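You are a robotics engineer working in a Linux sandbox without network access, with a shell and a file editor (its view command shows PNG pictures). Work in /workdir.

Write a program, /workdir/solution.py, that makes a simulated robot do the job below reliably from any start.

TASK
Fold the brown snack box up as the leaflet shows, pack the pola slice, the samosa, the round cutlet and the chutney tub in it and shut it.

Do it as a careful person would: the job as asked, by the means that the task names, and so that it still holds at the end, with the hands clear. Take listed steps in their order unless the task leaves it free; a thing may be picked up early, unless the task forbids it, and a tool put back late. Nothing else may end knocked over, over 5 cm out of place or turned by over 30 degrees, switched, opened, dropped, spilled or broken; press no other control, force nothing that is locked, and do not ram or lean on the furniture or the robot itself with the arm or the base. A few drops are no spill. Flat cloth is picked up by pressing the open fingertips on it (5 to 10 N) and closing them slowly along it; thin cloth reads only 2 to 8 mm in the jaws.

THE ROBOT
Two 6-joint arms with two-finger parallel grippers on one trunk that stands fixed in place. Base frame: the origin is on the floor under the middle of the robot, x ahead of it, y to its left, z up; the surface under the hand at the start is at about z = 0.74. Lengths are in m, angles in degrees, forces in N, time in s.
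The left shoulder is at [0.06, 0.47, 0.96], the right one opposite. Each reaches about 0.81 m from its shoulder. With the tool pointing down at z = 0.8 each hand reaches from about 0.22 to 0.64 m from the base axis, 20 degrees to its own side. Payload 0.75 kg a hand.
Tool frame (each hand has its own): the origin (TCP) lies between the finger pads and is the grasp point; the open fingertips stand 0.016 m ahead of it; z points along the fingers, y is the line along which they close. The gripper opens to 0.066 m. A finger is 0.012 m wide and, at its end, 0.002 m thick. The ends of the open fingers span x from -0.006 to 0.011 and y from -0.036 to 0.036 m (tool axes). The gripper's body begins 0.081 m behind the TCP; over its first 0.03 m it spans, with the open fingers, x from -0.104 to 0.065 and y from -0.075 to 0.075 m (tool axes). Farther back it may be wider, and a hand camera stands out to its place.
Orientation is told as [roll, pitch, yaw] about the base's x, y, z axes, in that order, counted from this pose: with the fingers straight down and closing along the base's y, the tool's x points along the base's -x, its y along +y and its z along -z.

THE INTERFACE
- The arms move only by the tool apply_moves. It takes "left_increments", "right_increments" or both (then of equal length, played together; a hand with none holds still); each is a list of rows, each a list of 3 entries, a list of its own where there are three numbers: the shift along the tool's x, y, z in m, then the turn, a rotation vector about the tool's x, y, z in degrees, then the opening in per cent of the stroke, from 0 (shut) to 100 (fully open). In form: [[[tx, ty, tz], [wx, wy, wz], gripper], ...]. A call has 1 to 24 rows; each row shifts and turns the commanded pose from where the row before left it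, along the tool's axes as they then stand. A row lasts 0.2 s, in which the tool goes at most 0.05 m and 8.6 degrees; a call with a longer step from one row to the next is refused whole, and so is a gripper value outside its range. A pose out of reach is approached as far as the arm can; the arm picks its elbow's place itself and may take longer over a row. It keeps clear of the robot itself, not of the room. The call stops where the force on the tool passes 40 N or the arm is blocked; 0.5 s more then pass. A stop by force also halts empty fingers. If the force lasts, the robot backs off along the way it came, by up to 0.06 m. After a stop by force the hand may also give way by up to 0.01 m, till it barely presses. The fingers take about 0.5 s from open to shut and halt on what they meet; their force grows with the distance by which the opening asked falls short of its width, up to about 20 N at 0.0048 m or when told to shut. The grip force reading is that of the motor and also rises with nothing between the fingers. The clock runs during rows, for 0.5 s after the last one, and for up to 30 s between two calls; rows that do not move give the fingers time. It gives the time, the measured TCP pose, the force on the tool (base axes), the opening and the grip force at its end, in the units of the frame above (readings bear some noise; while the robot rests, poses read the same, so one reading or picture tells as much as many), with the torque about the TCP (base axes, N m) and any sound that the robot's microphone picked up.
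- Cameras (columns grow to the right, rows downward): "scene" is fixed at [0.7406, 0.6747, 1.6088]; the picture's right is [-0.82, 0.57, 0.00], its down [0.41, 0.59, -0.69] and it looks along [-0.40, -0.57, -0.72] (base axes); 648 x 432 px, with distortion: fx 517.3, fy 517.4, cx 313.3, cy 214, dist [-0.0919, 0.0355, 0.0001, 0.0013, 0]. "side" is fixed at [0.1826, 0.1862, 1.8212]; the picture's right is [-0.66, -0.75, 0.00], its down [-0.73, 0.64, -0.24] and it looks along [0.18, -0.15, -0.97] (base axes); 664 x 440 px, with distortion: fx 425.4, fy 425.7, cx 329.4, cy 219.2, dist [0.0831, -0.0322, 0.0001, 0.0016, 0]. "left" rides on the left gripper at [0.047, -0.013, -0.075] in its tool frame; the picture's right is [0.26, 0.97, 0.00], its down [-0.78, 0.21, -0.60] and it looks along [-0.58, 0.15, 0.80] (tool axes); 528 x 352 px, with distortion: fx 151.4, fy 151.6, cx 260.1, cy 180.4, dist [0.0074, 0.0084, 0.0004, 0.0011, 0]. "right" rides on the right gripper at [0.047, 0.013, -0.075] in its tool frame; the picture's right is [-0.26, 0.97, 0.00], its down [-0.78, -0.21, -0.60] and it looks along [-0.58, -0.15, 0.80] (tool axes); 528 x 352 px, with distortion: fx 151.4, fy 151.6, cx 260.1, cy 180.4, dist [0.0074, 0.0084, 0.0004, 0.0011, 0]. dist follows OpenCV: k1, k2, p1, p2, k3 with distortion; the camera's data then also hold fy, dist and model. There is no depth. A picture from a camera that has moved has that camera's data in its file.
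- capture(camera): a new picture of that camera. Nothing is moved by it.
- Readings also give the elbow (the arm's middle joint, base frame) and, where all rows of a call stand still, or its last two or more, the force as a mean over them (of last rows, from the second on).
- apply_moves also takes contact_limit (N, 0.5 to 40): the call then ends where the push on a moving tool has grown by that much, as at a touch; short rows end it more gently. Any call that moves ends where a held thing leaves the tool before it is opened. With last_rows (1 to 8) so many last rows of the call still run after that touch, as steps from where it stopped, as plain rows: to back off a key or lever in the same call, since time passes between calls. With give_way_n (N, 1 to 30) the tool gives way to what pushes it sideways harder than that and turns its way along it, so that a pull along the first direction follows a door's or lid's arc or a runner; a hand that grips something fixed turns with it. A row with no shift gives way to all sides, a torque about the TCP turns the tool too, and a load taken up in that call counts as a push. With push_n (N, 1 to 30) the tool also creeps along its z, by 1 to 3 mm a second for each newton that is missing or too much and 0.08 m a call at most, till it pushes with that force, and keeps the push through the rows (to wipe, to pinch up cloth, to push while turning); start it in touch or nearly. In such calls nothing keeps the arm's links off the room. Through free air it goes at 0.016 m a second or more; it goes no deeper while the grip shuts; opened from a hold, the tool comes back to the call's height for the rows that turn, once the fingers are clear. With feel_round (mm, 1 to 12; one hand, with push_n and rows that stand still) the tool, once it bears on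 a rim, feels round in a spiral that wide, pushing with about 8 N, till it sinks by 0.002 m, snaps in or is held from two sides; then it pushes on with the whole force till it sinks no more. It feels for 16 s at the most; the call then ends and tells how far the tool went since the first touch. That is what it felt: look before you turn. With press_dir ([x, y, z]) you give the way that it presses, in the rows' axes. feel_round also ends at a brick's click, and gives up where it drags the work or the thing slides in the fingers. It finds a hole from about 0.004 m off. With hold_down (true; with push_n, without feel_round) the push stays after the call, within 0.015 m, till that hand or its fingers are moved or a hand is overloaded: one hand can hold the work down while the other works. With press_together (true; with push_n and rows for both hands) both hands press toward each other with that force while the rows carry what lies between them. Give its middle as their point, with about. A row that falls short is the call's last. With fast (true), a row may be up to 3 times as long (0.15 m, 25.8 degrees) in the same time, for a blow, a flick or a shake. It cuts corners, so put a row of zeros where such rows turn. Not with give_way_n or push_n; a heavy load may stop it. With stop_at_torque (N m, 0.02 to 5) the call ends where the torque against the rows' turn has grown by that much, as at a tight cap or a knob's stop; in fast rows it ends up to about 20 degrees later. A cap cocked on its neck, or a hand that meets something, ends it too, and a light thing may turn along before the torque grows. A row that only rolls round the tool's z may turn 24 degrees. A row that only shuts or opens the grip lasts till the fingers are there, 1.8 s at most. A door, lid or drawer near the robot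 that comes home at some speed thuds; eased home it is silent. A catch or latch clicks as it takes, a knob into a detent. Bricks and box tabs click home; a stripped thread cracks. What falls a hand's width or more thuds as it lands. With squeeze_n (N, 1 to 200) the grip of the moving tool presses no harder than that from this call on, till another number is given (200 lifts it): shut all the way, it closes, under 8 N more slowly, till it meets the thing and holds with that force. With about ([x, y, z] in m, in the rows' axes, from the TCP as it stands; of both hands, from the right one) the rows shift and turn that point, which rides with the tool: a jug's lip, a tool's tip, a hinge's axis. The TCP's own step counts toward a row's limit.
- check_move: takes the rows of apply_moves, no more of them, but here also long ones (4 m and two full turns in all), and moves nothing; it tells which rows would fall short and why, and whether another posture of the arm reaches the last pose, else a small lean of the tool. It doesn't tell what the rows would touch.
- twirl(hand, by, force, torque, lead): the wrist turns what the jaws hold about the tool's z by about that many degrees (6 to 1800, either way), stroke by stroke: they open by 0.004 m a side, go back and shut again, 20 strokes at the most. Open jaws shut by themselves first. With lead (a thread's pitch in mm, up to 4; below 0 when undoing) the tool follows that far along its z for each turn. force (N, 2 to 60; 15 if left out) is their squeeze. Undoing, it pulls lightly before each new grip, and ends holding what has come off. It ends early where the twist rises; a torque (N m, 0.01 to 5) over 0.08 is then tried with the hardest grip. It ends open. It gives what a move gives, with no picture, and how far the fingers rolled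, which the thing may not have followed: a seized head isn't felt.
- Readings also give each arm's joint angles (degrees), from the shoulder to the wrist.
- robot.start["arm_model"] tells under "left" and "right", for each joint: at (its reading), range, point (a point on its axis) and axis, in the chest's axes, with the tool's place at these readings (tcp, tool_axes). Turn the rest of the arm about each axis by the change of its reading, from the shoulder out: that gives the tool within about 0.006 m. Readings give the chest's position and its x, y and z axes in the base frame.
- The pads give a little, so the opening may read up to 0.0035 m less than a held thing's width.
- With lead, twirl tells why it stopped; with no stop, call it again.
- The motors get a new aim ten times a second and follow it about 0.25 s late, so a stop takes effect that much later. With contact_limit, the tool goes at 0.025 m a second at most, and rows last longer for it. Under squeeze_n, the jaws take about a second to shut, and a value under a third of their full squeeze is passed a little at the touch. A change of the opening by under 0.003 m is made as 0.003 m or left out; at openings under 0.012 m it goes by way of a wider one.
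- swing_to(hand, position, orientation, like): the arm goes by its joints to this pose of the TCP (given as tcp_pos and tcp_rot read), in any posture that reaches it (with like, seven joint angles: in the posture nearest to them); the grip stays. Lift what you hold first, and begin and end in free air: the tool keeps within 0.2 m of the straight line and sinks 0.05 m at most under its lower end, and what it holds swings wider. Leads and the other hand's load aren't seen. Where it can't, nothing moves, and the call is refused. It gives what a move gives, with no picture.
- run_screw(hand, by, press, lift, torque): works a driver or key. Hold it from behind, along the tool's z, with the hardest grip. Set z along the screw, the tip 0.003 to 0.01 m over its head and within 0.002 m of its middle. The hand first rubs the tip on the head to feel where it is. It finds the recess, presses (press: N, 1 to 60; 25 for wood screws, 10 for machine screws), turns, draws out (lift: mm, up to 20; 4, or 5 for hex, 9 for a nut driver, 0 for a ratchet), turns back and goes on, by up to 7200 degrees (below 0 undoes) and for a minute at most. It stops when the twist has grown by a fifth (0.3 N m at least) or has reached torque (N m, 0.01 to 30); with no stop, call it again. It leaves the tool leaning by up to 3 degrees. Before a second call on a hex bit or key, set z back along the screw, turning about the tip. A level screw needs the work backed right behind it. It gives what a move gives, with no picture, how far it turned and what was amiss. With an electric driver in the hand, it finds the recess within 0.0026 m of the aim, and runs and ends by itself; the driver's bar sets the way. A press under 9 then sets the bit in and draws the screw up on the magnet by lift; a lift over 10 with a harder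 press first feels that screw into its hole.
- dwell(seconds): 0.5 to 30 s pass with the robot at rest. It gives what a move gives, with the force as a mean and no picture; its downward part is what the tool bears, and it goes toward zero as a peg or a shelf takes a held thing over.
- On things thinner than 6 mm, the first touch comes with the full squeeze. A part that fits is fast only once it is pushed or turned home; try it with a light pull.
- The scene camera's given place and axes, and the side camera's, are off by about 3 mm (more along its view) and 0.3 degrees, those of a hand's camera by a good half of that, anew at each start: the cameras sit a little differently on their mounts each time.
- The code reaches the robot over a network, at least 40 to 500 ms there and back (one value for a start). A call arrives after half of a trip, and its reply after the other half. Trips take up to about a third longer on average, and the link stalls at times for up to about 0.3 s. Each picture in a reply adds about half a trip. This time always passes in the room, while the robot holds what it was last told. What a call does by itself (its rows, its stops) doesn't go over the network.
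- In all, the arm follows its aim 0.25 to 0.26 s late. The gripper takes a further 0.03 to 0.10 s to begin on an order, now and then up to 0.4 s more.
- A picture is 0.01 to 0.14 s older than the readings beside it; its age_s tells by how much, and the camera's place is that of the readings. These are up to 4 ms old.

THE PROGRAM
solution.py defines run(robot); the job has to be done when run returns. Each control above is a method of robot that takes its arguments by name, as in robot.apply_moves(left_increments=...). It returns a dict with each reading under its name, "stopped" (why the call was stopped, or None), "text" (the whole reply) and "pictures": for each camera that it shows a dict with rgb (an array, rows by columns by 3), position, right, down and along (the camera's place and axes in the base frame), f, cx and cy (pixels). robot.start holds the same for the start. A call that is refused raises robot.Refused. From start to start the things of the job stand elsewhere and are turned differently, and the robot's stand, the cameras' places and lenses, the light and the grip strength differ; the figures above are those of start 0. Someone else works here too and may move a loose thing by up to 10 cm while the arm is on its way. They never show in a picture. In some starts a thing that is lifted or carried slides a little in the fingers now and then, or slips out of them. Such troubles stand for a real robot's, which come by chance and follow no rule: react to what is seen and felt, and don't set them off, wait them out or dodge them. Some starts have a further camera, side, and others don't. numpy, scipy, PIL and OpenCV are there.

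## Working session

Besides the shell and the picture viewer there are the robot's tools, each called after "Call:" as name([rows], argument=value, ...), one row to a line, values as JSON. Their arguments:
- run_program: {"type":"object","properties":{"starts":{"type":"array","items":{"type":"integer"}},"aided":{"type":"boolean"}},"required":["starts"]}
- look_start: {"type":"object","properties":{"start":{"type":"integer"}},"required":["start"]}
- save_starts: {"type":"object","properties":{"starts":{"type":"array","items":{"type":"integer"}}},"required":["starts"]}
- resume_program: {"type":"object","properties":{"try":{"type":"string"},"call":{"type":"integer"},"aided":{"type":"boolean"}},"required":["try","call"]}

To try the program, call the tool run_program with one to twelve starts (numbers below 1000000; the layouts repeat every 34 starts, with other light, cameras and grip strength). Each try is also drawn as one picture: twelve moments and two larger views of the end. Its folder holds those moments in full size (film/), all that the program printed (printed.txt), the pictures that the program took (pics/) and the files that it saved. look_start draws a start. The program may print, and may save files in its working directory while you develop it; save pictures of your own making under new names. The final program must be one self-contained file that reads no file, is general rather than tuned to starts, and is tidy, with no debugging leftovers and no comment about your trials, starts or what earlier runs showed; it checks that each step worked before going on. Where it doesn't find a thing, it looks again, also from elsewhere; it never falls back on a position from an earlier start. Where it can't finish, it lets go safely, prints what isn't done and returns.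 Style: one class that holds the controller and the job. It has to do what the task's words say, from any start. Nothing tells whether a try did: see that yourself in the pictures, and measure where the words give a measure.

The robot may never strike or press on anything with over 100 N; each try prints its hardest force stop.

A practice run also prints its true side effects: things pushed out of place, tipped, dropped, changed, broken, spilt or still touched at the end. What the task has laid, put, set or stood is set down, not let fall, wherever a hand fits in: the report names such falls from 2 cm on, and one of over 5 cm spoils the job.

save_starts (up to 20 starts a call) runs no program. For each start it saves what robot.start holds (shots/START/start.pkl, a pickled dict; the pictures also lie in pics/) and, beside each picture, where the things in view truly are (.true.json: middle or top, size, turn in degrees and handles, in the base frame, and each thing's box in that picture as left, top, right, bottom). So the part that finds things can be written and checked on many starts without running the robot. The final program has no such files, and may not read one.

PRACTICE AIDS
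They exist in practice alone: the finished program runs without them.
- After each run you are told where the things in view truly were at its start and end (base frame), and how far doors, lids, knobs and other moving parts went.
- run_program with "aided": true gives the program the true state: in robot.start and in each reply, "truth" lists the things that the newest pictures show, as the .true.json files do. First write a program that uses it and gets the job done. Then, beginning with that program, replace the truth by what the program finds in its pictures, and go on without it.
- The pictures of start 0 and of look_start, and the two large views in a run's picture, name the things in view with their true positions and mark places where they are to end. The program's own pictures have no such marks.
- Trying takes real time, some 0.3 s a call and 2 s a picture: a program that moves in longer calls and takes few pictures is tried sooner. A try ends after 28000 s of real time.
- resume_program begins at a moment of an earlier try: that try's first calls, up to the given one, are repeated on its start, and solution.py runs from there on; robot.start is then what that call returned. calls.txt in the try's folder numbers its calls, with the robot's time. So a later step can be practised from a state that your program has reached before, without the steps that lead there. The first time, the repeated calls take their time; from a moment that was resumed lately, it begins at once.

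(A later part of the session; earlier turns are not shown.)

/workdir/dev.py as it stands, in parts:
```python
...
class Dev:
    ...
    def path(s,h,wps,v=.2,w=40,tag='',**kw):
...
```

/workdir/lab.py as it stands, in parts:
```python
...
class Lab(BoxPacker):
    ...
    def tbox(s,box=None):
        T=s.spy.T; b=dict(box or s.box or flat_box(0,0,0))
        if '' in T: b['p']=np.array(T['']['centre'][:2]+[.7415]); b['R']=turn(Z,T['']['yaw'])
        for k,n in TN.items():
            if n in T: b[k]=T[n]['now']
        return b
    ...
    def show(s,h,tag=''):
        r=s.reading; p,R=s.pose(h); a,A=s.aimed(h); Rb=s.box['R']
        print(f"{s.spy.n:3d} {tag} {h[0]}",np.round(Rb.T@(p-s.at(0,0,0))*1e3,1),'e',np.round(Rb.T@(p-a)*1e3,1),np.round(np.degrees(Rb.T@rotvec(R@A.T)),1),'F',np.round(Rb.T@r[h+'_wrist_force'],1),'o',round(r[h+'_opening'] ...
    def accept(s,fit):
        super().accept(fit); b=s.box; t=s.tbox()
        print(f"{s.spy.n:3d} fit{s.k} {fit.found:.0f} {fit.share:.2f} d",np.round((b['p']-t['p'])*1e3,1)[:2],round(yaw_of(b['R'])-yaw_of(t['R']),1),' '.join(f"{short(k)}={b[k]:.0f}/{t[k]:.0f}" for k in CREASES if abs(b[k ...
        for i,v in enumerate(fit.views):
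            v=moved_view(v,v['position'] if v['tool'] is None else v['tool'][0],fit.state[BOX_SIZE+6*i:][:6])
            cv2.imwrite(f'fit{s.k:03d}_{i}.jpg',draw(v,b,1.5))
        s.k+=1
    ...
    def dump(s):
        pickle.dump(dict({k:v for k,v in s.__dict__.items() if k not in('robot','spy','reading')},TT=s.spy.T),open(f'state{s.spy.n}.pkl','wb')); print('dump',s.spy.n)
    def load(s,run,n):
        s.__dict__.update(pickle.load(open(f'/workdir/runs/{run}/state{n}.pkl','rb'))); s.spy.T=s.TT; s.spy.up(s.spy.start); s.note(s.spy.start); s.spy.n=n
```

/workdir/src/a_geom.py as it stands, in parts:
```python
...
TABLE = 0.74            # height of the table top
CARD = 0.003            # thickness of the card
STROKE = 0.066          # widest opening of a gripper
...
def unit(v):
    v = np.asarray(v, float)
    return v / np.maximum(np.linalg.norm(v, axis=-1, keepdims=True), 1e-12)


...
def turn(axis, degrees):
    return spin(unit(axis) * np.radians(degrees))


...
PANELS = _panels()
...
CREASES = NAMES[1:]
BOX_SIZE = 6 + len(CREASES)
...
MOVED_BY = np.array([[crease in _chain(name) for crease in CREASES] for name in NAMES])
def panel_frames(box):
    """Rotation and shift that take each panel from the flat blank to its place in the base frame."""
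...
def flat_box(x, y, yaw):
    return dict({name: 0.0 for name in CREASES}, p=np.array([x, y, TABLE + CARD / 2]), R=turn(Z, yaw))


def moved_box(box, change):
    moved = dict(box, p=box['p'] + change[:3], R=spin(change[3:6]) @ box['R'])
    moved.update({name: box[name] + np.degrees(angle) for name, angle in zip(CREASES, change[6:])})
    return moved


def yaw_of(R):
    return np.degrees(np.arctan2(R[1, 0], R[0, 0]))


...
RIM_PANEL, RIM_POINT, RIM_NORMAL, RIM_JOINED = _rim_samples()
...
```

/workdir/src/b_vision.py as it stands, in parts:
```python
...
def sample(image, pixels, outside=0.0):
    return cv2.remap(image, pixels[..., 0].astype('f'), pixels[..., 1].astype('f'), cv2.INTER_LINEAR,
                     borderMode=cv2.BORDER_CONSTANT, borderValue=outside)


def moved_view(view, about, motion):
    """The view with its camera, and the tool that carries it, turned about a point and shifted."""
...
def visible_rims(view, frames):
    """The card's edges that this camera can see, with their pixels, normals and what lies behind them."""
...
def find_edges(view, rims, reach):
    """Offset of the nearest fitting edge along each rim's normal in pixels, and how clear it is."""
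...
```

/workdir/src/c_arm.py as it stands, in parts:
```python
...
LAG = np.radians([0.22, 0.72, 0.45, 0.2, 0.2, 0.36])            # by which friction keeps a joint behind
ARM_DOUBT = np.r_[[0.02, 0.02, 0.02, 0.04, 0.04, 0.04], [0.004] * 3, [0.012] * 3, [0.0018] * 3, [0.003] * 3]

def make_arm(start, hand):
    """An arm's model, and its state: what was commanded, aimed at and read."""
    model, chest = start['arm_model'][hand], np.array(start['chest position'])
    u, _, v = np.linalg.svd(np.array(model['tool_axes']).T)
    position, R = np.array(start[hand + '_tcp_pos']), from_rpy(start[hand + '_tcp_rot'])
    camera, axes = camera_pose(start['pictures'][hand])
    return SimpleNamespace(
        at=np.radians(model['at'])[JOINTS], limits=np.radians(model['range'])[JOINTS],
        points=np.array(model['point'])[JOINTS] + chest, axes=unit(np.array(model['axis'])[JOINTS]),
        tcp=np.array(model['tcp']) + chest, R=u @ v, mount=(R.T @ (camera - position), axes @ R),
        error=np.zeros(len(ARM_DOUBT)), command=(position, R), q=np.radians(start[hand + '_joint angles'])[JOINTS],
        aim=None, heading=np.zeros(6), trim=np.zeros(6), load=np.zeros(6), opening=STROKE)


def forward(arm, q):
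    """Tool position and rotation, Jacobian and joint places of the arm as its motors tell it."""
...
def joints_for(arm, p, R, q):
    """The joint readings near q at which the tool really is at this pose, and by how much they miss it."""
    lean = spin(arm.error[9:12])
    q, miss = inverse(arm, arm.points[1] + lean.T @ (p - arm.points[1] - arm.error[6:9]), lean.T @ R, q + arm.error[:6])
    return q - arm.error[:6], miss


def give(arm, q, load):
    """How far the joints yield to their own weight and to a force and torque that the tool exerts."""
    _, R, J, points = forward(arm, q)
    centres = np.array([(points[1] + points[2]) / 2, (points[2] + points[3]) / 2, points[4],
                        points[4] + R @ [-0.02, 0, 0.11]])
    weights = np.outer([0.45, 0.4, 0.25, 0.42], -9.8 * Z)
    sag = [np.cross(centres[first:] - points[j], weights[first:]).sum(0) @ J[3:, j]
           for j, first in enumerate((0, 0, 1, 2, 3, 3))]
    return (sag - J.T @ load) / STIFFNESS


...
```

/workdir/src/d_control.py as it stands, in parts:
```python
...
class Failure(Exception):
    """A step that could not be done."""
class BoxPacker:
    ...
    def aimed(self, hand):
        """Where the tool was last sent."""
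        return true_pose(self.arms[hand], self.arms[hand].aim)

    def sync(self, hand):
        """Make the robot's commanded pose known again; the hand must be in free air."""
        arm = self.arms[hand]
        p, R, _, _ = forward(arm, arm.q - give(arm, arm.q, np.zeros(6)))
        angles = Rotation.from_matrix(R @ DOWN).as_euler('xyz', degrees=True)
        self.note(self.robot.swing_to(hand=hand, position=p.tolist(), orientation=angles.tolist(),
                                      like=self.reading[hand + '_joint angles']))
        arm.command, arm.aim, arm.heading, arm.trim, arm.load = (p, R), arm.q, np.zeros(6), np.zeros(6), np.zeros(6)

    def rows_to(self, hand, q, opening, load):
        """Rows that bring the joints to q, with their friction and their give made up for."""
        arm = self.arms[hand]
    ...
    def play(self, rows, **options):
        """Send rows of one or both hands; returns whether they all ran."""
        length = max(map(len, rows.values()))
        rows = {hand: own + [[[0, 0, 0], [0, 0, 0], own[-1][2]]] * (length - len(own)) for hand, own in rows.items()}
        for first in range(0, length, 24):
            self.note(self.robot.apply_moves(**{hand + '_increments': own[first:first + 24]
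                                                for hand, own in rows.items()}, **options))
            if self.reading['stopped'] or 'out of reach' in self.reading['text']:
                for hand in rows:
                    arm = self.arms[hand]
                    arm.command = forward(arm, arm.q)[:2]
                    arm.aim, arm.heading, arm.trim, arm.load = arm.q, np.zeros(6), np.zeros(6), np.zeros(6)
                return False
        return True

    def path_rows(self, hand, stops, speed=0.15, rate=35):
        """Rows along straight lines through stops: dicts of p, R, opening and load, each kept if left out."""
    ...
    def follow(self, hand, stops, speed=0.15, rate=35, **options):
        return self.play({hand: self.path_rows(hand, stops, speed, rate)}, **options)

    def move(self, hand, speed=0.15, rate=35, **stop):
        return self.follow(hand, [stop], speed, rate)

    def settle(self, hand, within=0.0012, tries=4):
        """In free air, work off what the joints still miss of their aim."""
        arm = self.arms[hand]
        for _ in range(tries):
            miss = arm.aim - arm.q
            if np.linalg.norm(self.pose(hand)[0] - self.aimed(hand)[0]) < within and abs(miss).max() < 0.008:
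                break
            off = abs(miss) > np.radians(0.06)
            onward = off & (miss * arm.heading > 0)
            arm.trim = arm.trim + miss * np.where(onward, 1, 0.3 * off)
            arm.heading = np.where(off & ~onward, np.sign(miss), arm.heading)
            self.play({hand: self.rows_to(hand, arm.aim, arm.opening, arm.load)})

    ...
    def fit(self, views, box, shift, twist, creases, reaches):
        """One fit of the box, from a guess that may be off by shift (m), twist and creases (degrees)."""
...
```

View /workdir/v/b.png

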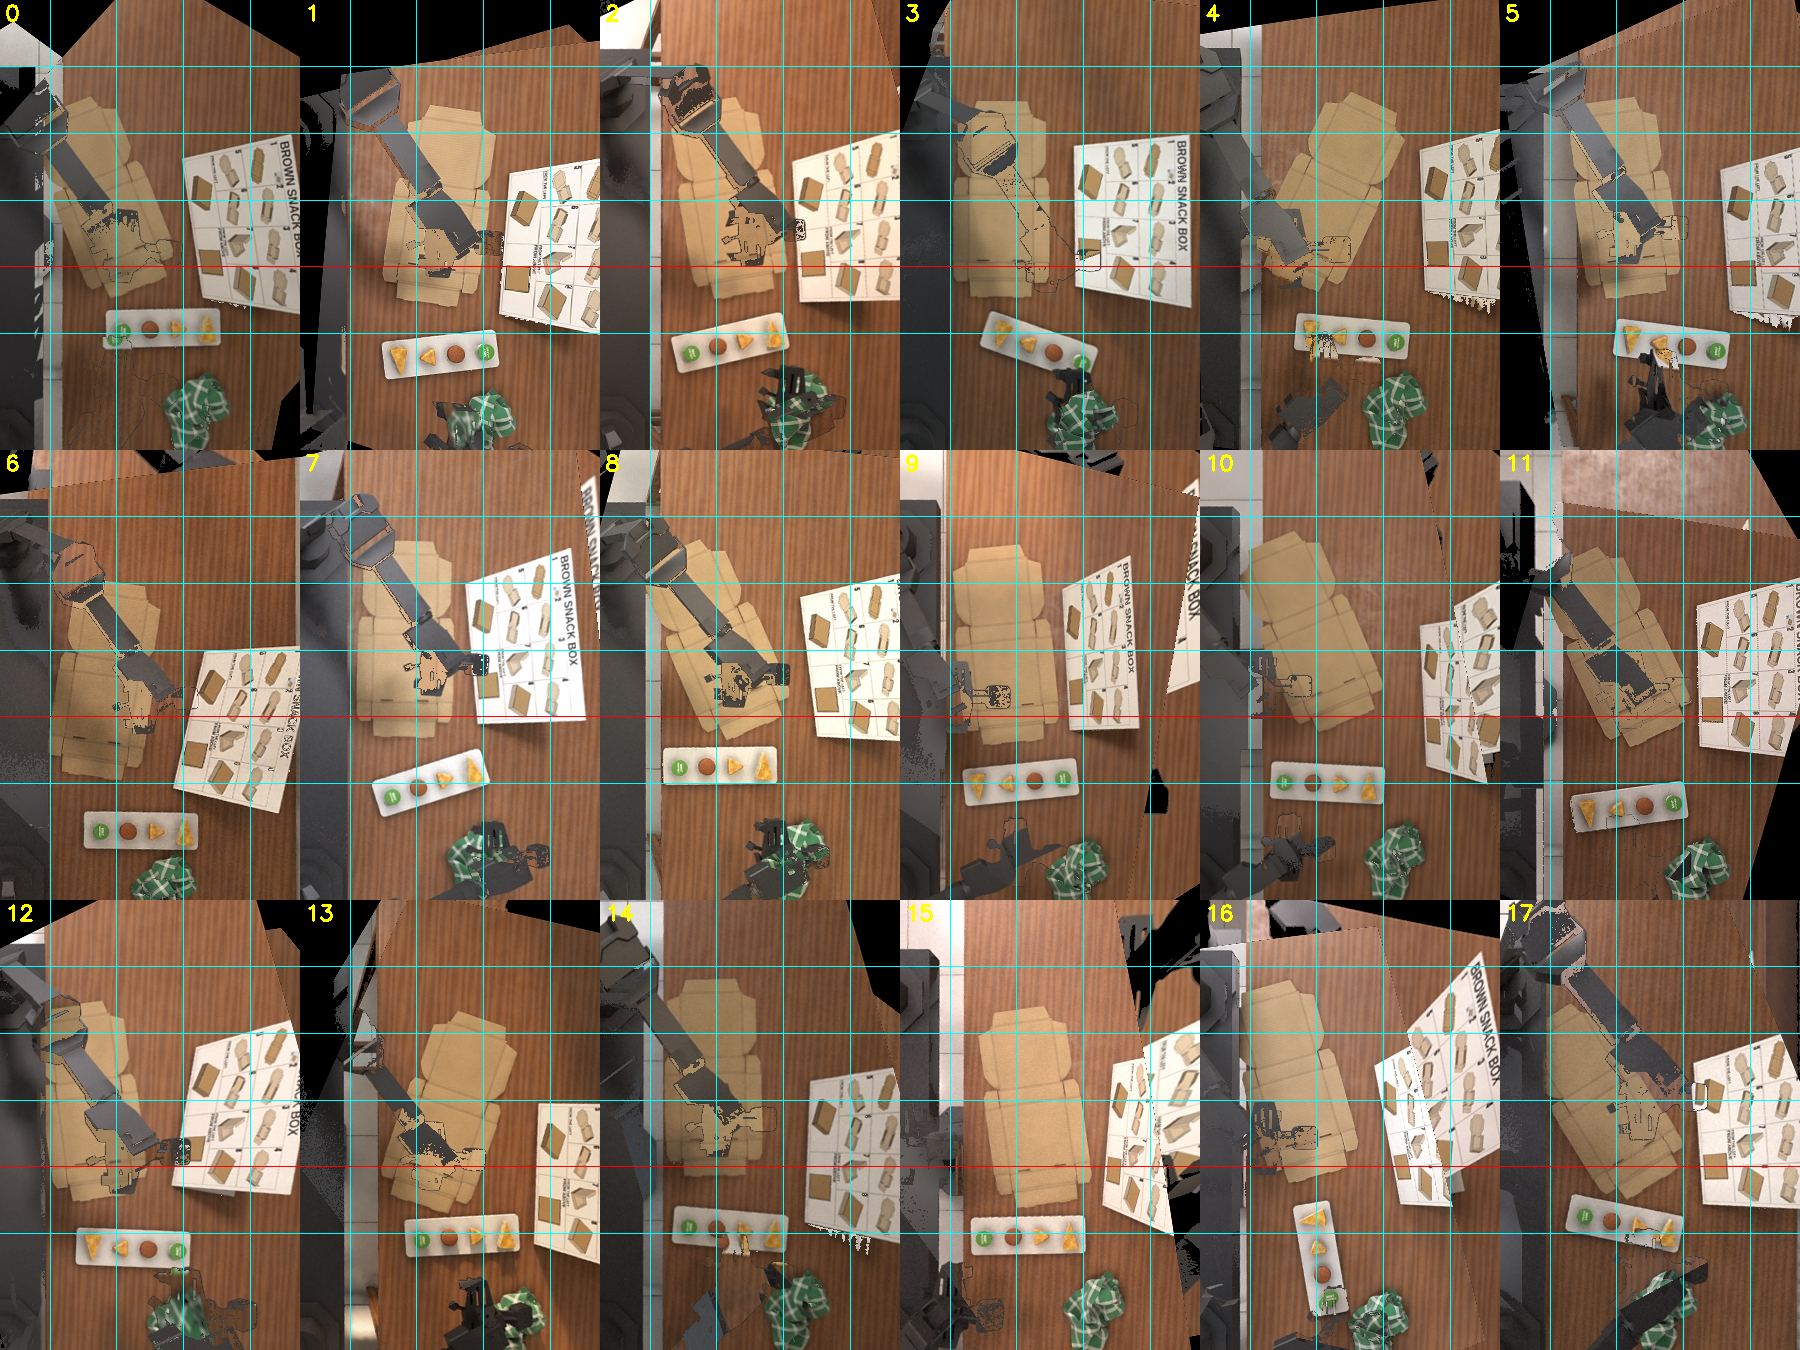

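View /workdir/v/a.png

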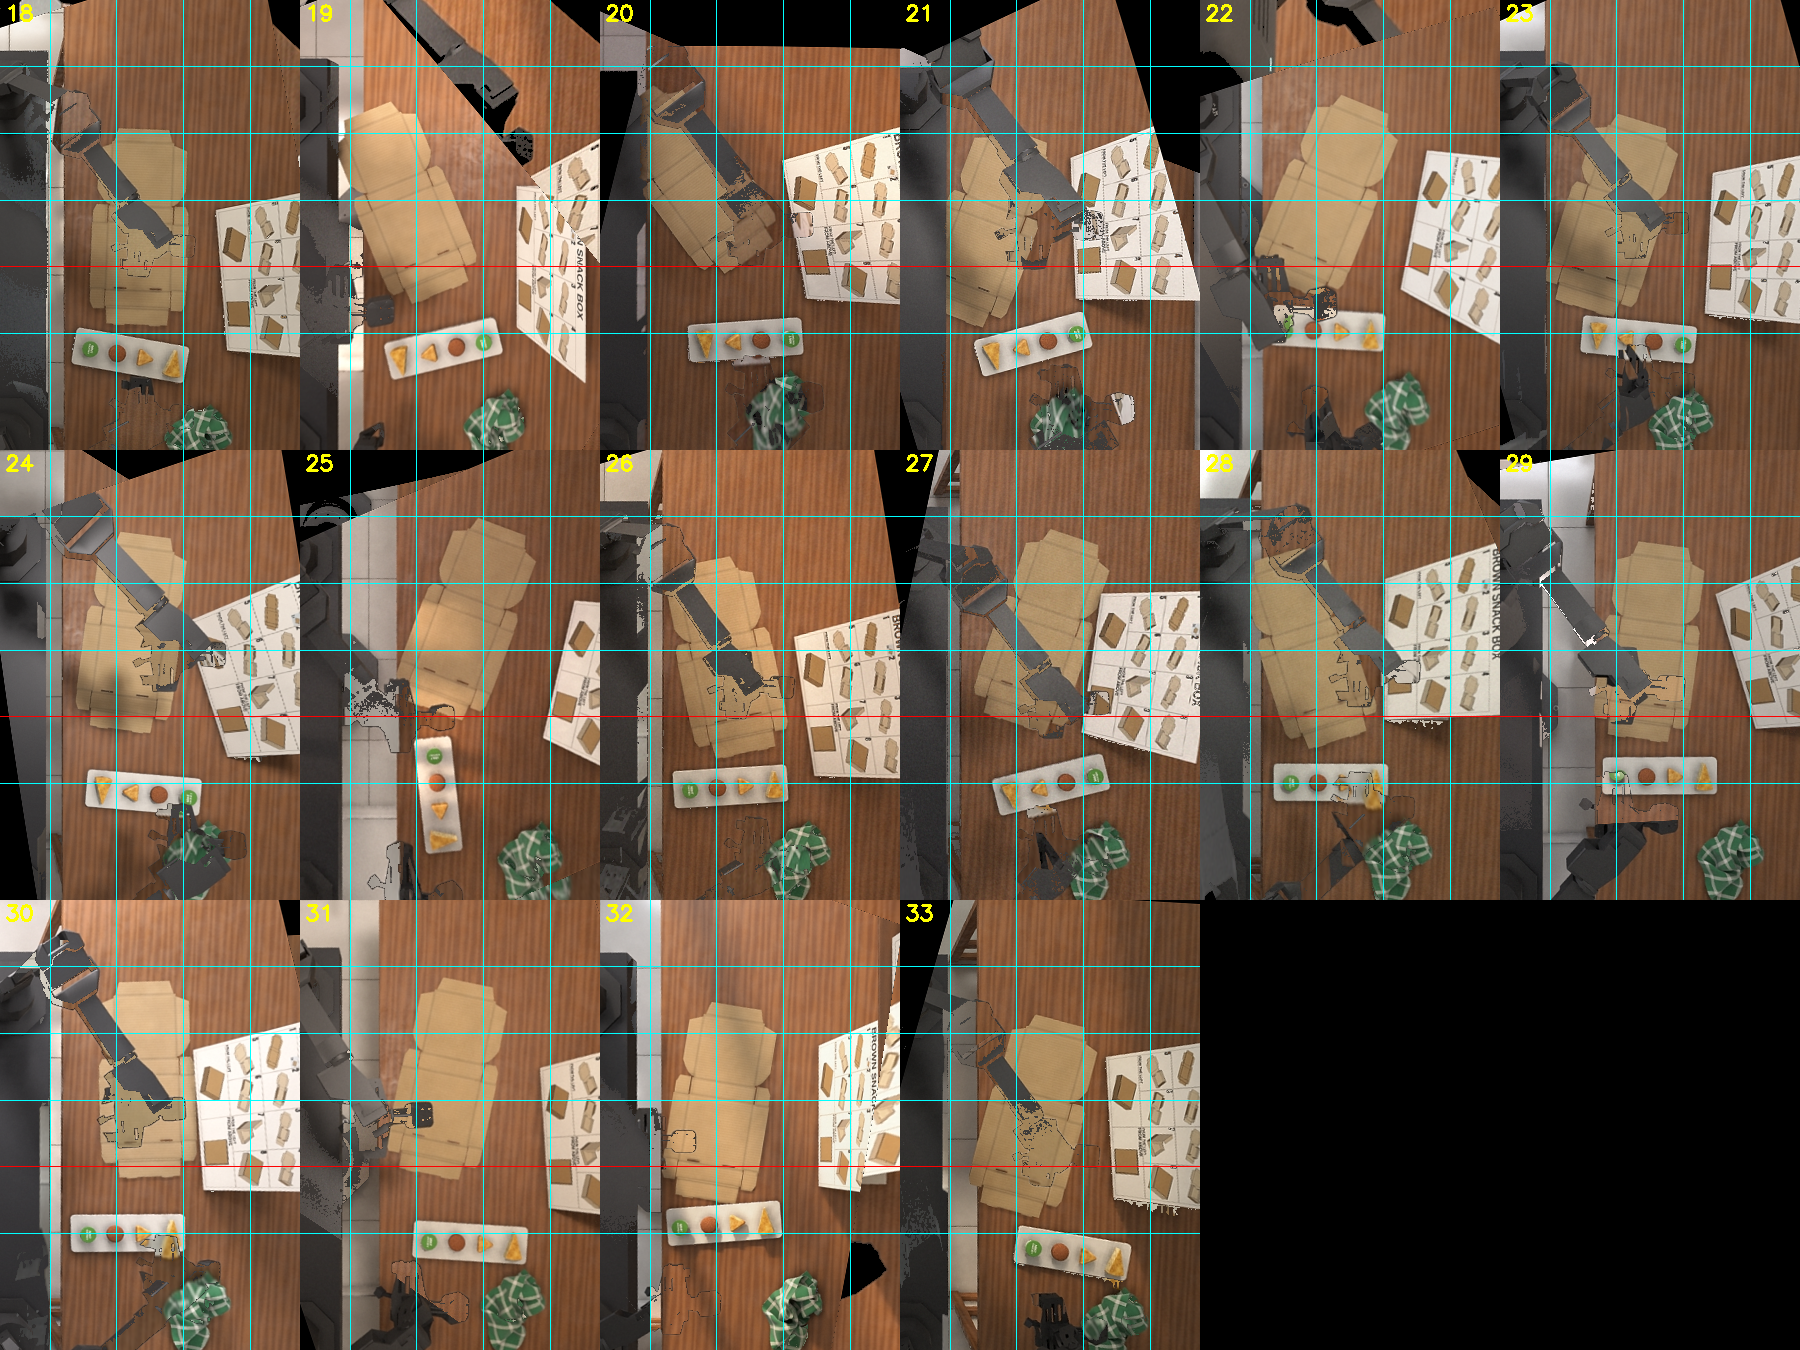

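```bash
cd /workdir; python3 - <<'E'
import pickle,numpy as np
np.set_printoptions(precision=3,suppress=True,linewidth=200)
d=pickle.load(open('shots/3/start.pkl','rb'))
for h in ('left','right'):
    m=d['arm_model'][h]
    for k in m: print(h,k,np.array(m[k]).tolist() if k!='says' else m[k])
print(d['text'][:1500])
E
cat runs/020_start3/out.txt | cut -c1-200 | head -70
```

```text
left at [53.99, 26.61, 0.01, 67.24, 0.02, 87.47, 53.71]
left range [[-175.0, 175.0], [-104.0, 70.0], [0.0, 0.0], [2.0, 178.0], [-175.0, 175.0], [-105.0, 126.0], [-175.0, 175.0]]
left point [[0.06, 0.47, -0.048], [0.06, 0.47, 0.0], [0.06, 0.47, 0.0], [0.1703, 0.3182, 0.2416], [0.2876, 0.1568, 0.2281], [0.3463, 0.0761, 0.2214], [0.3448, 0.078, 0.1167]]
left axis [[0.0, 0.0, -1.0], [0.809, 0.5879, 0.0], [0.0, 0.0, 0.0], [0.809, 0.5879, 0.0], [-0.5866, 0.8071, 0.0671], [0.8089, 0.5879, -0.0004], [0.0138, -0.0183, 0.9997]]
left slides [False, False, False, False, False, False, False]
left tcp [0.3436, 0.0798, 0.0217]
left tool_axes [[-0.9999, 0.0039, 0.0131], [0.0042, 0.9998, 0.0183], [-0.013, 0.0183, -0.9997]]
right at [35.41, 8.38, 0.0, 82.67, 0.0, 90.27, 35.16]
right range [[-175.0, 175.0], [-104.0, 70.0], [0.0, 0.0], [2.0, 178.0], [-175.0, 175.0], [-105.0, 126.0], [-175.0, 175.0]]
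right point [[0.06, -0.47, -0.0481], [0.06, -0.47, 0.0], [0.06, -0.47, 0.0], [0.1437, -0.4105, 0.2881], [0.3066, -0.2947, 0.2844], [0.3881, -0.2367, 0.2826], [0.3862, -0.2381, 0.1779]]
right axis [[0.0, 0.0, 1.0], [-0.5794, 0.815, 0.0], [0.0, 0.0, 0.0], [-0.5794, 0.815, 0.0], [0.8149, 0.5793, -0.0183], [-0.5794, 0.815, 0.0001], [-0.0188, -0.0133, -0.9997]]
right slides [False, False, False, False, False, False, False]
right tcp [0.3845, -0.2394, 0.0829]
right tool_axes [[-0.9998, -0.0034, 0.018], [-0.0036, 0.9999, -0.0132], [-0.018, -0.0133, -0.9998]]
time: 0.0
left_tcp_pos: [0.3437, 0.0798, 0.9818]
left_tcp_rot: [1.0, 0.8, -0.2]
left_wrist_force: [-0.2, 0.5, 0.5]
left_ft_torque: [0.01, -0.01, -0.03]
left_opening: 0.066
left_grasp_force: 0.1
left_joint angles: [54.0, 26.6, 0.0, 67.2, 0.0, 87.5, 53.7]
left_elbow: [0.17, 0.3178, 1.2019]
right_tcp_pos: [0.3845, -0.2393, 1.0429]
right_tcp_rot: [-0.8, 1.0, 0.2]
right_wrist_force: [-0.7, 0.3, 0.0]
right_ft_torque: [0.02, 0.0, -0.02]
right_opening: 0.066
right_grasp_force: 0.1
right_joint angles: [35.4, 8.4, 0.0, 82.7, 0.0, 90.3, 35.2]
right_elbow: [0.1439, -0.411, 1.2481]
chest position: [-0.0, 0.0002, 0.9601]
chest axes: [[1.0, 0.0, 0.0], [0.0, 1.0, 0.0], [0.0, 0.0, 1.0]]
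 80 fit6 176 0.69 d [5.1 3. ] 0.4 fs=19/19 cam [[-0.7, -0.1, -0.1]]
dump 80
 83 fit7 178 0.70 d [5.1 3.1] 0.4 fs=19/19 cam [[-0.5, -0.1, -0.1]]
 89 press l [121.5  -1.2  17.8] e [-1.   1.8 -0.1] [ 0.4  0.3 -0.4] F [-2.7  1.5 21.8] o 63.4 1.8 T[0.313, 0.118, 0.741] -2.0 0 fs=19.2
 90 shut l [116.8  -0.4  33.5] e [18.7  2.6 14.6] [-1.5 -2.3  1.3] F [ 8.1 -3.2 17.9] o 18.5 33.1 T[0.309, 0.118, 0.741] -1.0 0 front=1.0 fs=43.5
 91 shut l [117.6  -0.8  32.9] e [12.3  2.2 14.3] [-1.1 -1.   1.6] F [-0.3  4.  28.6] o 18.4 32.9 T[0.309, 0.118, 0.741] -1.0 0 front=1.0 fs=42.1
 92 phi10 tq -0.68 l [110.7  -0.8  37.1] e [ 9.7  2.2 15.8] [-1.2 -0.9  1.4] F [ 0.6  2.3 18.6] o 18.4 32.9 T[0.309, 0.118, 0.741] -1.0 0 front=1.0 fs=54.2
 93 phi20 tq -0.73 l [104.6  -1.1  39.9] e [ 7.6  1.9 16.8] [-0.9 -0.9  1.6] F [-3.8  6.  23.4] o 18.4 32.6 T[0.31, 0.118, 0.741] -1.0 0 front=0.9 fs=64.2
 97 open l [105.8  -1.8  78.6] e [0. 0. 0.] [0. 0. 0.] F [-0.6 -0.2  0.1] o 62.9 0.0 T[0.304, 0.12, 0.741] -2.0 0 front=0.5 fs=29.6
100 fit8 169 0.74 d [5.  2.2] -0.4 fs=30/30 cam [[0.1, 0.0, -0.1]]
102 press l [119.9  -2.9  18. ] e [-0.8  0.1  0. ] [-0.1 -0.1 -0.4] F [-1.7  0.4 17.5] o 58.9 0.0 T[0.304, 0.12, 0.741] -2.0 0 front=0.5 fs=29.6
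103 shut l [100.2  -4.2  27.3] e [ 2.1 -1.2  8.4] [-0.6 -0.6  0.4] F [ 1.5  0.1 17.6] o 3.1 14.4 T[0.306, 0.119, 0.741] -2.0 0 fs=81.9 nfe=0.5
104 shut l [100.2  -4.2  27.2] e [ 2.6 -1.2  8.3] [-0.6 -0.6  0.4] F [ 2.2  0.3 18.2] o 3.1 14.9 T[0.306, 0.119, 0.741] -2.0 0 fs=82.0 nfe=0.5
105 phi20 tq -0.12 l [90.5 -4.1 26.1] e [ 0.7 -1.1  5.6] [-0.8 -0.2  0.4] F [ 1.  -1.6  9.9] o 3.0 14.6 T[0.306, 0.119, 0.741] -2.0 0 fs=103.9 nfe=0.5
106 phi30 tq -0.08 l [86.4 -4.  24. ] e [ 0.1 -1.   3.5] [-0.9 -0.   0.5] F [ 3.4 -1.8  5.3] o 2.8 13.2 T[0.306, 0.119, 0.741] -2.0 0 fs=115.7 nfe=0.5
107 phi40 tq 0.02 l [82.5 -4.1 21.7] e [-0.3 -1.1  1.7] [-0.5  0.2  0.5] F [-0.6 -0.8 14.9] o 2.4 12.7 T[0.306, 0.119, 0.741] -2.0 0 fs=127.9 nfe=0.5
111 open l [95.2 -1.5 81.6] e [0. 0. 0.] [0. 0. 0.] F [-1.6  1.6  0.3] o 59.2 0.0 T[0.299, 0.121, 0.741] -3.0 0 fs=64.8 nfe=0.5
dump 111
114 fit9 139 0.77 d [4.5 2.9] -0.2 fs=67/65 cam [[-0.3, -0.1, 0.1]]
120 press l [109.   -2.3  18.4] e [-1.2  0.7  0. ] [ 0.2  0.  -0.1] F [-3.6  2.7 19.4] o 38.5 1.3 T[0.299, 0.121, 0.741] -3.0 0 fs=64.8 nfe=0.5
121 shut l [101.   -2.8  19.1] e [2.9 0.2 0.2] [-0.2 -0.8 -0. ] F [ 6.6 -3.   6.9] o 1.9 33.3 T[0.303, 0.121, 0.741] -3.0 0 fs=88.4
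122 shut l [100.5  -2.6  19.1] e [3.5 0.4 0.1] [-0.1 -0.7  0.1] F [ 6.3 -4.   7.5] o 1.9 33.3 T[0.303, 0.121, 0.741] -3.0 0 fs=88.4
123 phi30 tq -0.49 l [86.3  0.4 18. ] e [ 0.5  3.4 -2.3] [-0.3  0.6  1.3] F [ 3.6 -1.4  2. ] o 2.2 33.0 T[0.297, 0.122, 0.741] -2.0 0 fs=113.4
124 phi40 tq -0.89 l [83.   0.6 16.7] e [ 0.3  3.6 -3.1] [-0.3  0.7  1.2] F [ 2.8 -1.7  9.7] o 2.2 33.1 T[0.296, 0.122, 0.741] -2.0 0 fs=122.7
125 phi47 tq -0.94 l [81.2  0.4 15.5] e [ 0.7  3.4 -3.7] [-0.2  0.8  0.9] F [ 2.  -2.1  8.2] o 2.2 32.5 T[0.296, 0.122, 0.741] -2.0 0 fs=129.0
126 phi50 tq -1.28 l [80.4  0.4 15.1] e [ 0.8  3.4 -3.8] [-0.1  1.   0.9] F [ 3.   0.4 11.1] o 2.2 32.5 T[0.296, 0.122, 0.741] -2.0 0 fs=131.7
130 open l [95.8 -5.3 81.6] e [0. 0. 0.] [0. 0. 0.] F [ 2.6 -2.6  0. ] o 37.8 0.1 T[0.295, 0.123, 0.741] -4.0 0 front=0.5 fs=72.1
dump 130
```

```bash
cd /workdir; python3 - <<'E'
import re
s=open('src/c_arm.py').read()
s=s.replace('''def give(arm, q, load):''','''def posture(arm, p, R, bend=22):
    """Joint readings for a pose with the elbow up and bent, or None where it is out of reach or meets the robot."""
    wrist = p - 0.2 * R[:, 2] - arm.points[1]
    seed = np.array([arm.axes[0, 2] * np.arctan2(wrist[1], wrist[0]), 0.5, 1.2, 0, 1.5, 0])
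    _, facing, J, _ = forward(arm, seed)
    seed[5] = np.arctan2(np.cross(facing[:, 1], R[:, 1]) @ J[3:, 5], facing[:, 1] @ R[:, 1])
    q, miss = joints_for(arm, p, R, seed)
    margin = np.degrees(np.minimum(q - arm.limits[:, 0], arm.limits[:, 1] - q))
    hand = p + HAND @ R.T
    clear = not ((hand[:, 0] < PLATFORM[0]) & (hand[:, 2] < PLATFORM[1])).any()
    return q if miss < 0.001 and margin.min() > 5 and np.degrees(q[2]) > bend and abs(q[3]) < 1.9 and clear else None


def give(arm, q, load):''')
s=s.replace("aim=None, heading","aim=None, adrift=True, heading")
s=s.replace('''ARM_DOUBT =''','''PLATFORM = (0.195, 0.88)                                        # front edge and top of the robot's stand
ARM_DOUBT =''')
open('src/c_arm.py','w').write(s)
s=open('src/a_geom.py').read()
s+='''

HAND = np.array([(x, y, z) for z in (-0.081, -0.111)
                 for x, y in ((-0.104, -0.03), (-0.104, 0.03), (0.065, -0.04), (0.065, 0.04),
                              (-0.02, -0.075), (-0.02, 0.075), (0.03, -0.075), (0.03, 0.075))])


def crease_frame(box, name, along=0.0):
    """A point on a crease, and the ways out from it, along it and up from the panel that it hangs on."""
    panel = PANELS[name]
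    R, t = panel_frames(box)[panel['parent']]
    return SimpleNamespace(hinge=t + R @ (panel['crease'] + along * panel['axis']), out=R @ panel['out'],
                           axis=R @ panel['axis'], up=R[:, 2],
                           length=((panel['outline'] - panel['crease']) @ panel['out']).max())


def in_plane(crease, out, up, angle=0.0):
    """A point across a crease, turned about it with the flap."""
    return crease.hinge + turn(crease.axis, angle) @ (out * crease.out + up * crease.up)


def jaws_across(crease, tilt, flip, lean):
    """Tool axes with the jaws closing across a crease, tilted inward about it and leaning along it."""
    across = turn(crease.axis, tilt) @ crease.out
    along = turn(across, lean) @ turn(crease.axis, tilt) @ -crease.up
    return np.array([np.cross(flip * across, along), flip * across, along]).T


def tip_at(point, R, y=0.0):
    """The pose that puts the lowest part of the fingers' ends, at y in the tool frame, on a point."""
    return dict(p=point - R @ [0.003 + 0.005 * np.clip(-8 * R[2, 0], -1, 1), y, 0.016], R=R)


def pressing(pose, point, force):
    return dict(pose, load=np.r_[force, np.cross(point - pose['p'], force)])
'''
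open('src/a_geom.py','w').write(s)
s=open('src/d_control.py').read()
s=s.replace('''np.zeros(6), np.zeros(6), np.zeros(6)

    def rows_to''','''np.zeros(6), np.zeros(6), np.zeros(6)
        arm.adrift = False

    def rows_to''')
s=s.replace('''                    arm.command = forward(arm, arm.q)[:2]
''','''                    arm.command, arm.adrift = forward(arm, arm.q)[:2], True
''')
s=s.replace('''    def settle(''','''    def travel(self, hand, p, R, opening=None, height=0.1):
        """Go to a pose by way of a height at which the fingers clear everything."""
        arm = self.arms[hand]
        here, facing = self.aimed(hand)
        rows = []
        if here[2] < TABLE + height:
            rows = self.path_rows(hand, [dict(p=self.above(hand, here, facing, height), load=np.zeros(6))])
        if arm.adrift:
            if rows:
                self.play({hand: rows})
            self.sync(hand)
            rows = []
        start, goal = arm.aim, posture(arm, self.above(hand, p, R, height), R, 8)
        if goal is None:
            raise Failure(f'the {hand} arm cannot reach {np.round(p, 3)}')
        count = int(np.degrees(abs(goal - start) / [4.5, 5, 6, 7, 7, 8]).max()) + 1
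        for t in np.arange(1, count + 1) / count:
            rows += self.rows_to(hand, start + t * (goal - start), arm.opening if opening is None else opening,
                                 np.zeros(6))
        if not self.play({hand: rows + self.path_rows(hand, [dict(p=p, R=R)])}):
            raise Failure(f'the {hand} arm was stopped on its way')

    def above(self, hand, p, R, height):
        """The point at this height over p, drawn toward the shoulder as far as the reach demands."""
        arm = self.arms[hand]
        high = np.r_[p[:2], max(p[2], TABLE + height)]
        for _ in range(12):
            if posture(arm, high, R, 12) is not None:
                break
            high = high + 0.005 * unit((arm.points[1] - high) * [1, 1, 0]) * (1 if high[0] > 0.3 else 0)
        return high

    def settle(''')
open('src/d_control.py','w').write(s)

s=open('src/b_vision.py').read()
s+='''

def fold_score(views, box, name):
    """How well the edges of the panels that a crease moves lie on edges in the pictures."""
    frames, score = panel_frames(box), 0.0
    for view in views:
        rims = visible_rims(view, frames)
        own = MOVED_BY[RIM_PANEL[rims['index']], CREASES.index(name)] & ~rims['crease']
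        if own.any():
            rims = {key: value[own] for key, value in rims.items()}
            offset, clear = find_edges(view, rims, 4)
            shown = sample(view['hidden'], rims['pixel'][:, None], 1.0)[:, 0] == 0
            score += np.sum(rims['weight'] * (clear / (1 + (offset / 2.5) ** 2) - 0.25 * shown))
    return score
'''
open('src/b_vision.py','w').write(s)
E
cat > src/e_fold.py <<'E'
    # ------------------------------------------------------------ folding

    def style(self, hand, poses, leans=(0, 10, -10, 20, -20, 30, -30)):
        """The way round and the least lean in which the arm reaches all poses(flip, lean), or None."""
        arm = self.arms[hand]
        for bend in (35, 22):
            for lean in leans:
                turns = {}
                for flip in (1, -1):
                    joints = [posture(arm, pose['p'], pose['R'], bend) for pose in poses(flip, lean)]
                    low = min((pose['p'] + HAND @ pose['R'].T)[:, 2].min() for pose in poses(flip, lean))
                    if all(q is not None for q in joints) and low > TABLE + 0.02 \
                            and abs(np.diff(joints, axis=0)).max(initial=0) < 1.6:
                        turns[flip] = abs(joints[0][5] - arm.aim[5]) + 0.5 * abs(joints[0][5]) - 100 * low
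                if turns:
                    return min(turns, key=turns.get), lean
        return None

    def flap_style(self, hand, name, along, box=None):
        crease = crease_frame(box or self.box, name, along)
        return self.style(hand, lambda flip, lean: [
            tip_at(in_plane(crease, out, up), jaws_across(crease, tilt, flip, lean))
            for out, up, tilt in ((crease.length - 0.029, 0.03, -3), (crease.length - 0.029, 0, -3), (-0.03, 0.01, 38))])

    def let_go(self, hand, opening, rise=0.03):
        """Open the jaws, stop pressing and draw back along the fingers."""
        for _ in range(2):
            if self.follow(hand, [dict(opening=opening, load=0.3 * self.arms[hand].load, rows=3)], squeeze_n=200):
                break
        p, R = self.aimed(hand)
        self.follow(hand, [dict(load=np.zeros(6)), dict(p=p - rise * R[:, 2])], speed=0.08)
        if self.arms[hand].adrift:
            self.sync(hand)

    def prise(self, hand, name, along, style, goal):
        """Pinch a flap by its edge against a finger that presses inside the crease, and rock it upward."""
        flip, lean = style
        crease, angle = crease_frame(self.box, name, along), self.box[name]
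        edge = (in_plane(crease, crease.length, -CARD / 2, angle) - crease.hinge) @ crease.out
        press, squeeze = (31, 15) if angle < 10 else (22, 11)

        def pose(inner, tilt, opening, force, outward=0.0):
            point = in_plane(crease, inner, CARD / 2)
            return pressing(tip_at(point, jaws_across(crease, tilt, flip, lean), -flip * opening / 2),
                            point + outward * crease.out, -force * Z)

        inner = edge + 0.004 - STROKE
        start = pose(inner, -3, STROKE, 0)
        self.move(hand, p=start['p'] + 0.006 * Z, R=start['R'], opening=STROKE, speed=0.08)
        self.settle(hand)
        self.follow(hand, [start, dict(pose(inner, -3, STROKE, 7, 0.025), rows=2),
                           dict(opening=STROKE - 0.009, rows=3)], speed=0.03)
        self.trace(hand, 'touch')
        held = self.follow(hand, [dict(load=pose(inner, -3, STROKE, press, 0.008)['load'], rows=2),
                                  dict(opening=0, rows=3)], squeeze_n=squeeze)
        self.trace(hand, 'pinch')
        width = self.reading[hand + '_opening']
        inner = edge - width
        rise = crease.length * np.sin(np.radians(angle))
        for first in np.arange(angle, goal, 12):
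            if not held or self.reading[hand + '_opening'] < width - 0.012:
                break
            stops = []
            for fold in np.minimum(first + np.array([4, 8, 12]), goal):
                chord = in_plane(crease, crease.length, -CARD / 2, fold) - in_plane(crease, inner, CARD / 2)
                width = np.sqrt(chord @ chord - rise ** 2)
                tilt = np.degrees(np.arctan2(chord @ crease.up, chord @ crease.out) - np.arctan2(rise, width))
                stops.append(pose(inner, tilt, width, press))
            held = self.follow(hand, stops, rate=30)
            self.trace(hand, f'rock {fold:.0f} {width*1e3:.0f}')
        self.let_go(hand, STROKE, 0.01)

    def bend(self, hand, name, along, style, goal, tilt=38):
        """Hold the card down with one finger and push the raised flap over to this angle with the other."""
        flip, lean = style
        crease, angle = crease_frame(self.box, name, along), self.box[name]
        edge = (in_plane(crease, crease.length, -CARD / 2, min(angle, 90)) - crease.hinge) @ crease.out
        inside = min(0.04, STROKE - edge - 0.006)
        wide = min(STROKE, inside + edge + 0.012)

        def pose(tilt, opening, force):
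            point = in_plane(crease, -inside, CARD / 2)
            R = jaws_across(crease, tilt, flip, lean)
            return dict(pressing(tip_at(point, R, -flip * (opening / 2 + 0.002 * (tilt > 5))), point, -force * Z),
                        opening=opening)

        def opening_for(tilt, fold):
            """The opening at which the outer finger's end lies on the flap."""
            t, f = np.radians([tilt, fold])
            return (inside * np.sin(f) + CARD / 2 * (1 + np.cos(f))) / np.sin(f - t) - 0.002

        start = pose(-1, wide, 0)
        self.move(hand, p=start['p'] + 0.008 * Z, R=start['R'], opening=wide, speed=0.08)
        self.settle(hand)
        self.follow(hand, [start, dict(pose(-1, wide, 22), rows=2)], speed=0.03)
        self.trace(hand, f'press {inside*1e3:.0f}')
        upright = inside + 0.005
        stops = [pose(0, opening, 22) for opening in np.linspace(wide, upright, 2 + int((wide - upright) / 0.007))[1:]]
        done = self.follow(hand, stops + [dict(rows=2)])
        self.trace(hand, 'upright')
        if done and self.reading[hand + '_opening'] < upright + 0.006:
            tilt = min(tilt, goal - 85)
            last = opening_for(tilt, goal)
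            stops = [pose(tilt * t, upright + (last + 0.004 - upright) * t * t, 18) for t in np.linspace(0, 1, 7)[1:]]
            done = self.follow(hand, stops + [dict(pose(tilt, last, 18), opening=last - 0.001, rows=3)])
            self.trace(hand, f'over {goal} {last*1e3:.1f}')
            if done:
                self.follow(hand, [pose(tilt * 0.7, upright, 15), pose(0, min(STROKE, inside + 0.03), 12)])
        self.let_go(hand, self.arms[hand].opening if done else STROKE, 0.01)

    def inspect(self, hand, name, along, style, spread):
        """Hover over a flap and measure how far it stands up."""
        crease = crease_frame(self.box, name, along)
        out = max(crease.length * np.cos(np.radians(self.box[name])) - 0.029, -0.012)
        pose = tip_at(in_plane(crease, out, 0.06), jaws_across(crease, 0, *style))
        self.travel(hand, pose['p'], pose['R'], STROKE, 0.075)
        self.look([hand], {name: spread})

    def fold_flap(self, hand, name, along, goal, within=4):
        """Fold a flap that lies on the table until it stays at this angle."""
        beyond, spread = 58, (0, 0)
        for _ in range(12):
            style = self.flap_style(hand, name, along)
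            if style is None:
                raise Failure(f'the {name} is out of reach')
            self.inspect(hand, name, along, style, spread)
            angle = self.box[name]
            if angle > goal - within:
                return
            if angle < 26:
                self.prise(hand, name, along, style, min(angle + 48, 68))
                spread = (angle - 2, angle + 32)
            elif angle < 50:
                self.bend(hand, name, along, style, min(goal + beyond, 128))
                spread = (angle - 2, 95)
            else:
                self.bend(hand, name, along, style, min(goal + beyond, 165))
                spread, beyond = (angle - 2, goal + 25), beyond + 4
        raise Failure(f'the {name} does not stay up')

    def shift_box(self, hand, name, along, x, y, yaw):
        """Take a wall by its faces and slide the box to another place."""
        there = dict(self.box, **{key: flat_box(x, y, yaw)[key] for key in 'pR'})
        there['p'][2] = self.box['p'][2]

        def grip(box, flip, lean, height=0.022):
            crease = crease_frame(box, name, along)
            return tip_at(in_plane(crease, height, 0, box[name]), jaws_across(crease, box[name] - 90, flip, lean))

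        style = self.style(hand, lambda *style: [grip(self.box, *style), grip(there, *style)])
        if style is None:
            raise Failure(f'the {name} is out of reach')
        self.travel(hand, **grip(self.box, *style, 0.065), opening=0.035, height=0.08)
        self.follow(hand, [grip(self.box, *style), dict(opening=0, rows=4)], speed=0.08, squeeze_n=12)
        self.trace(hand, 'grip')
        way = moved_box(self.box, np.r_[there['p'] - self.box['p'], np.zeros(BOX_SIZE - 3)] / 2)
        way['R'] = turn(Z, (yaw + yaw_of(self.box['R'])) / 2)
        self.follow(hand, [grip(way, *style), grip(there, *style), dict(rows=2)], speed=0.08, rate=15)
        self.trace(hand, 'moved')
        self.box = there
        self.let_go(hand, 0.035, 0.045)
E
cat >> lab.py <<'E'
    def trace(s,h,tag): s.show(h,tag)
    def look(s,cams,spreads={},shift=.005,twist=1.5):
        views=[s.view(c) for c in cams]; t=s.tbox(); b=dict(s.box)
        if np.linalg.norm(t['p']-b['p'])>.015 or abs(yaw_of(t['R'])-yaw_of(b['R']))>3: print('   reseed'); b.update(p=t['p']+[.003,.002,0],R=t['R']); shift=.008
        b.update({k:t[k] for k in CREASES})
        f=s.fit(views,b,shift,twist,{k:3 for k in CREASES if abs(t[k])>3 or k in spreads},(8,5,3,3)); s.accept(f)
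        for k,(lo,hi) in spreads.items():
            if hi>lo:
                vs=[moved_view(v,v['position'] if v['tool'] is None else v['tool'][0],f.state[BOX_SIZE+6*i:][:6]) for i,v in enumerate(views)]
                A=np.arange(lo,hi,3.); S=np.array([fold_score(vs,dict(s.box,**{k:a}),k) for a in A]); far=abs(A-A[S.argmax()])>8
                print('   scan',k,A[S.argmax()].round(),S.max().round(),S[far].max().round() if far.any() else '', 'true',t[k])
        for k in CREASES:
            if abs(s.box[k]-t[k])>4: print('   off',k,s.box[k],t[k]); s.box[k]=t[k]
        pickle.dump((views,s.box,t),open(f'look{s.k-1:03d}.pkl','wb')) if 0 else None
E
cat > solution.py <<'E'
import sys; sys.path.insert(0,'/workdir')
from ex import *
def run(robot):
    s=Lab(robot,'010_start3',16)
    for a in s.arms.values(): a.adrift=True
    s.fold_flap('left','far side',-.05,82); s.dump()
    s.shift_box('left','far side',-.06,.39,.2,-3); s.dump()
    s.fold_flap('left','near side',0,82); s.dump()
E
```

```text
(no output)
```

Call:
resume_program(try="010_start3", call=16, aided=true)

```text
start 3: the program crashed; ended at 208 s after 109 calls; force stops 0; side effects: none; picture: runs/022_start3/film.png
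truly, at the start (base frame, m): brown snack box middle [0.351, 0.113, 0.741], turned 0.0 degrees; pola slice middle [0.344, -0.199, 0.761], turned 71.0 degrees; brown snack box inside top [0.351, 0.115, 0.743], turned 0.0 degrees; samosa middle [0.422, -0.225, 0.759], turned 71.0 degrees; round cutlet middle [0.502, -0.253, 0.759], turned -109.0 degrees; chutney tub middle [0.58, -0.28, 0.761], turned 71.0 degrees; brown snack box front wall middle [0.35, -0.012, 0.741], turned to -0.0 degrees (shut 90.0, open 0.0); brown snack box wall top middle [0.35, -0.04, 0.741], turned to -0.0 degrees (shut 90.0, open 0.0); brown snack box left side middle [0.23, 0.114, 0.741], turned to 0.0 degrees (shut 90.0, open 0.0); brown snack box right side middle [0.471, 0.113, 0.741], turned to 0.0 degrees (shut 90.0, open 0.0); brown snack box inner wall middle [0.35, -0.067, 0.741], turned to 0.0 degrees (shut 90.0, open 0.0); brown snack box left front ear middle [0.23, -0.013, 0.741], turned to -0.0 degrees (shut 90.0, open 0.0); brown snack box right front ear middle [0.471, -0.015, 0.741], turned to -0.0 degrees (shut 90.0, open 0.0); brown snack box back wall middle [0.351, 0.239, 0.741], turned to -0.0 degrees (shut 90.0, open 0.0); small white board middle [0.462, -0.239, 0.745], turned 71.0 degrees; brown snack box left back ear middle [0.231, 0.239, 0.741], turned to 0.0 degrees (shut 90.0, open 0.0)
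truly, at the end (base frame, m): brown snack box middle [0.243, 0.113, 0.741], turned 6.0 degrees; pola slice middle [0.344, -0.199, 0.761], turned 71.0 degrees; brown snack box inside top [0.243, 0.115, 0.743], turned 6.0 degrees; samosa middle [0.422, -0.225, 0.759], turned 71.0 degrees; round cutlet middle [0.502, -0.253, 0.759], turned -109.0 degrees; chutney tub middle [0.58, -0.28, 0.761], turned 71.0 degrees; brown snack box right side middle [0.345, 0.123, 0.765], turned to 74.4 degrees (shut 90.0, open 0.0); brown snack box right back ear middle [0.334, 0.247, 0.764], turned to -1.2 degrees (shut 90.0, open 0.0); brown snack box back wall middle [0.231, 0.238, 0.742], turned to 0.1 degrees (shut 90.0, open 0.0); brown snack box right front ear middle [0.358, -0.004, 0.765], turned to -0.8 degrees (shut 90.0, open 0.0); brown snack box front wall middle [0.255, -0.012, 0.742], turned to 0.7 degrees (shut 90.0, open 0.0); brown snack box right lid wing middle [0.329, 0.372, 0.742], turned to 0.2 degrees (shut 90.0, open 0.0); brown snack box wall top middle [0.258, -0.04, 0.742], turned to -0.2 degrees (shut 90.0, open 0.0); brown snack box lid middle [0.219, 0.358, 0.742], turned to -0.1 degrees (shut 90.0, open 0.0); brown snack box left side middle [0.123, 0.101, 0.742], turned to 0.3 degrees (shut 90.0, open 0.0); brown snack box left back ear middle [0.111, 0.226, 0.742], turned to 0.1 degrees (shut 90.0, open 0.0)
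truly, parts that move: brown snack box front wall turns from 90 (shut) to 0 (open) degrees: -0 at the start, -0 to 0.9 on the way, 0.7 at the end; brown snack box wall top turns from 90 (shut) to 0 (open) degrees: -0 at the start, -0.2 to -0 on the way, -0.2 at the end; brown snack box left side turns from 90 (shut) to 0 (open) degrees: 0 at the start, 0 to 0.4 on the way, 0.3 at the end; brown snack box right side turns from 90 (shut) to 0 (open) degrees: 0 at the start, 0 to 131.7 on the way, 74.4 at the end; brown snack box inner wall turns from 90 (shut) to 0 (open) degrees: 0 at the start, 0 to 0 on the way, 0 at the end; brown snack box left front ear turns from 90 (shut) to 0 (open) degrees: -0 at the start, -0 to -0 on the way, -0 at the end; brown snack box right front ear turns from 90 (shut) to 0 (open) degrees: -0 at the start, -1.3 to -0 on the way, -0.8 at the end; brown snack box back wall turns from 90 (shut) to 0 (open) degrees: -0 at the start, -0.4 to 0.3 on the way, 0.1 at the end
Traceback (most recent call last):
  File "solution.py", line 6, in run
    s.fold_flap('left','far side',-.05,82); s.dump()
    ~~~~~~~~~~~^^^^^^^^^^^^^^^^^^^^^^^^^^^
  File "<string>", line 836, in fold_flap
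lab.Failure: the far side is out of reach
```

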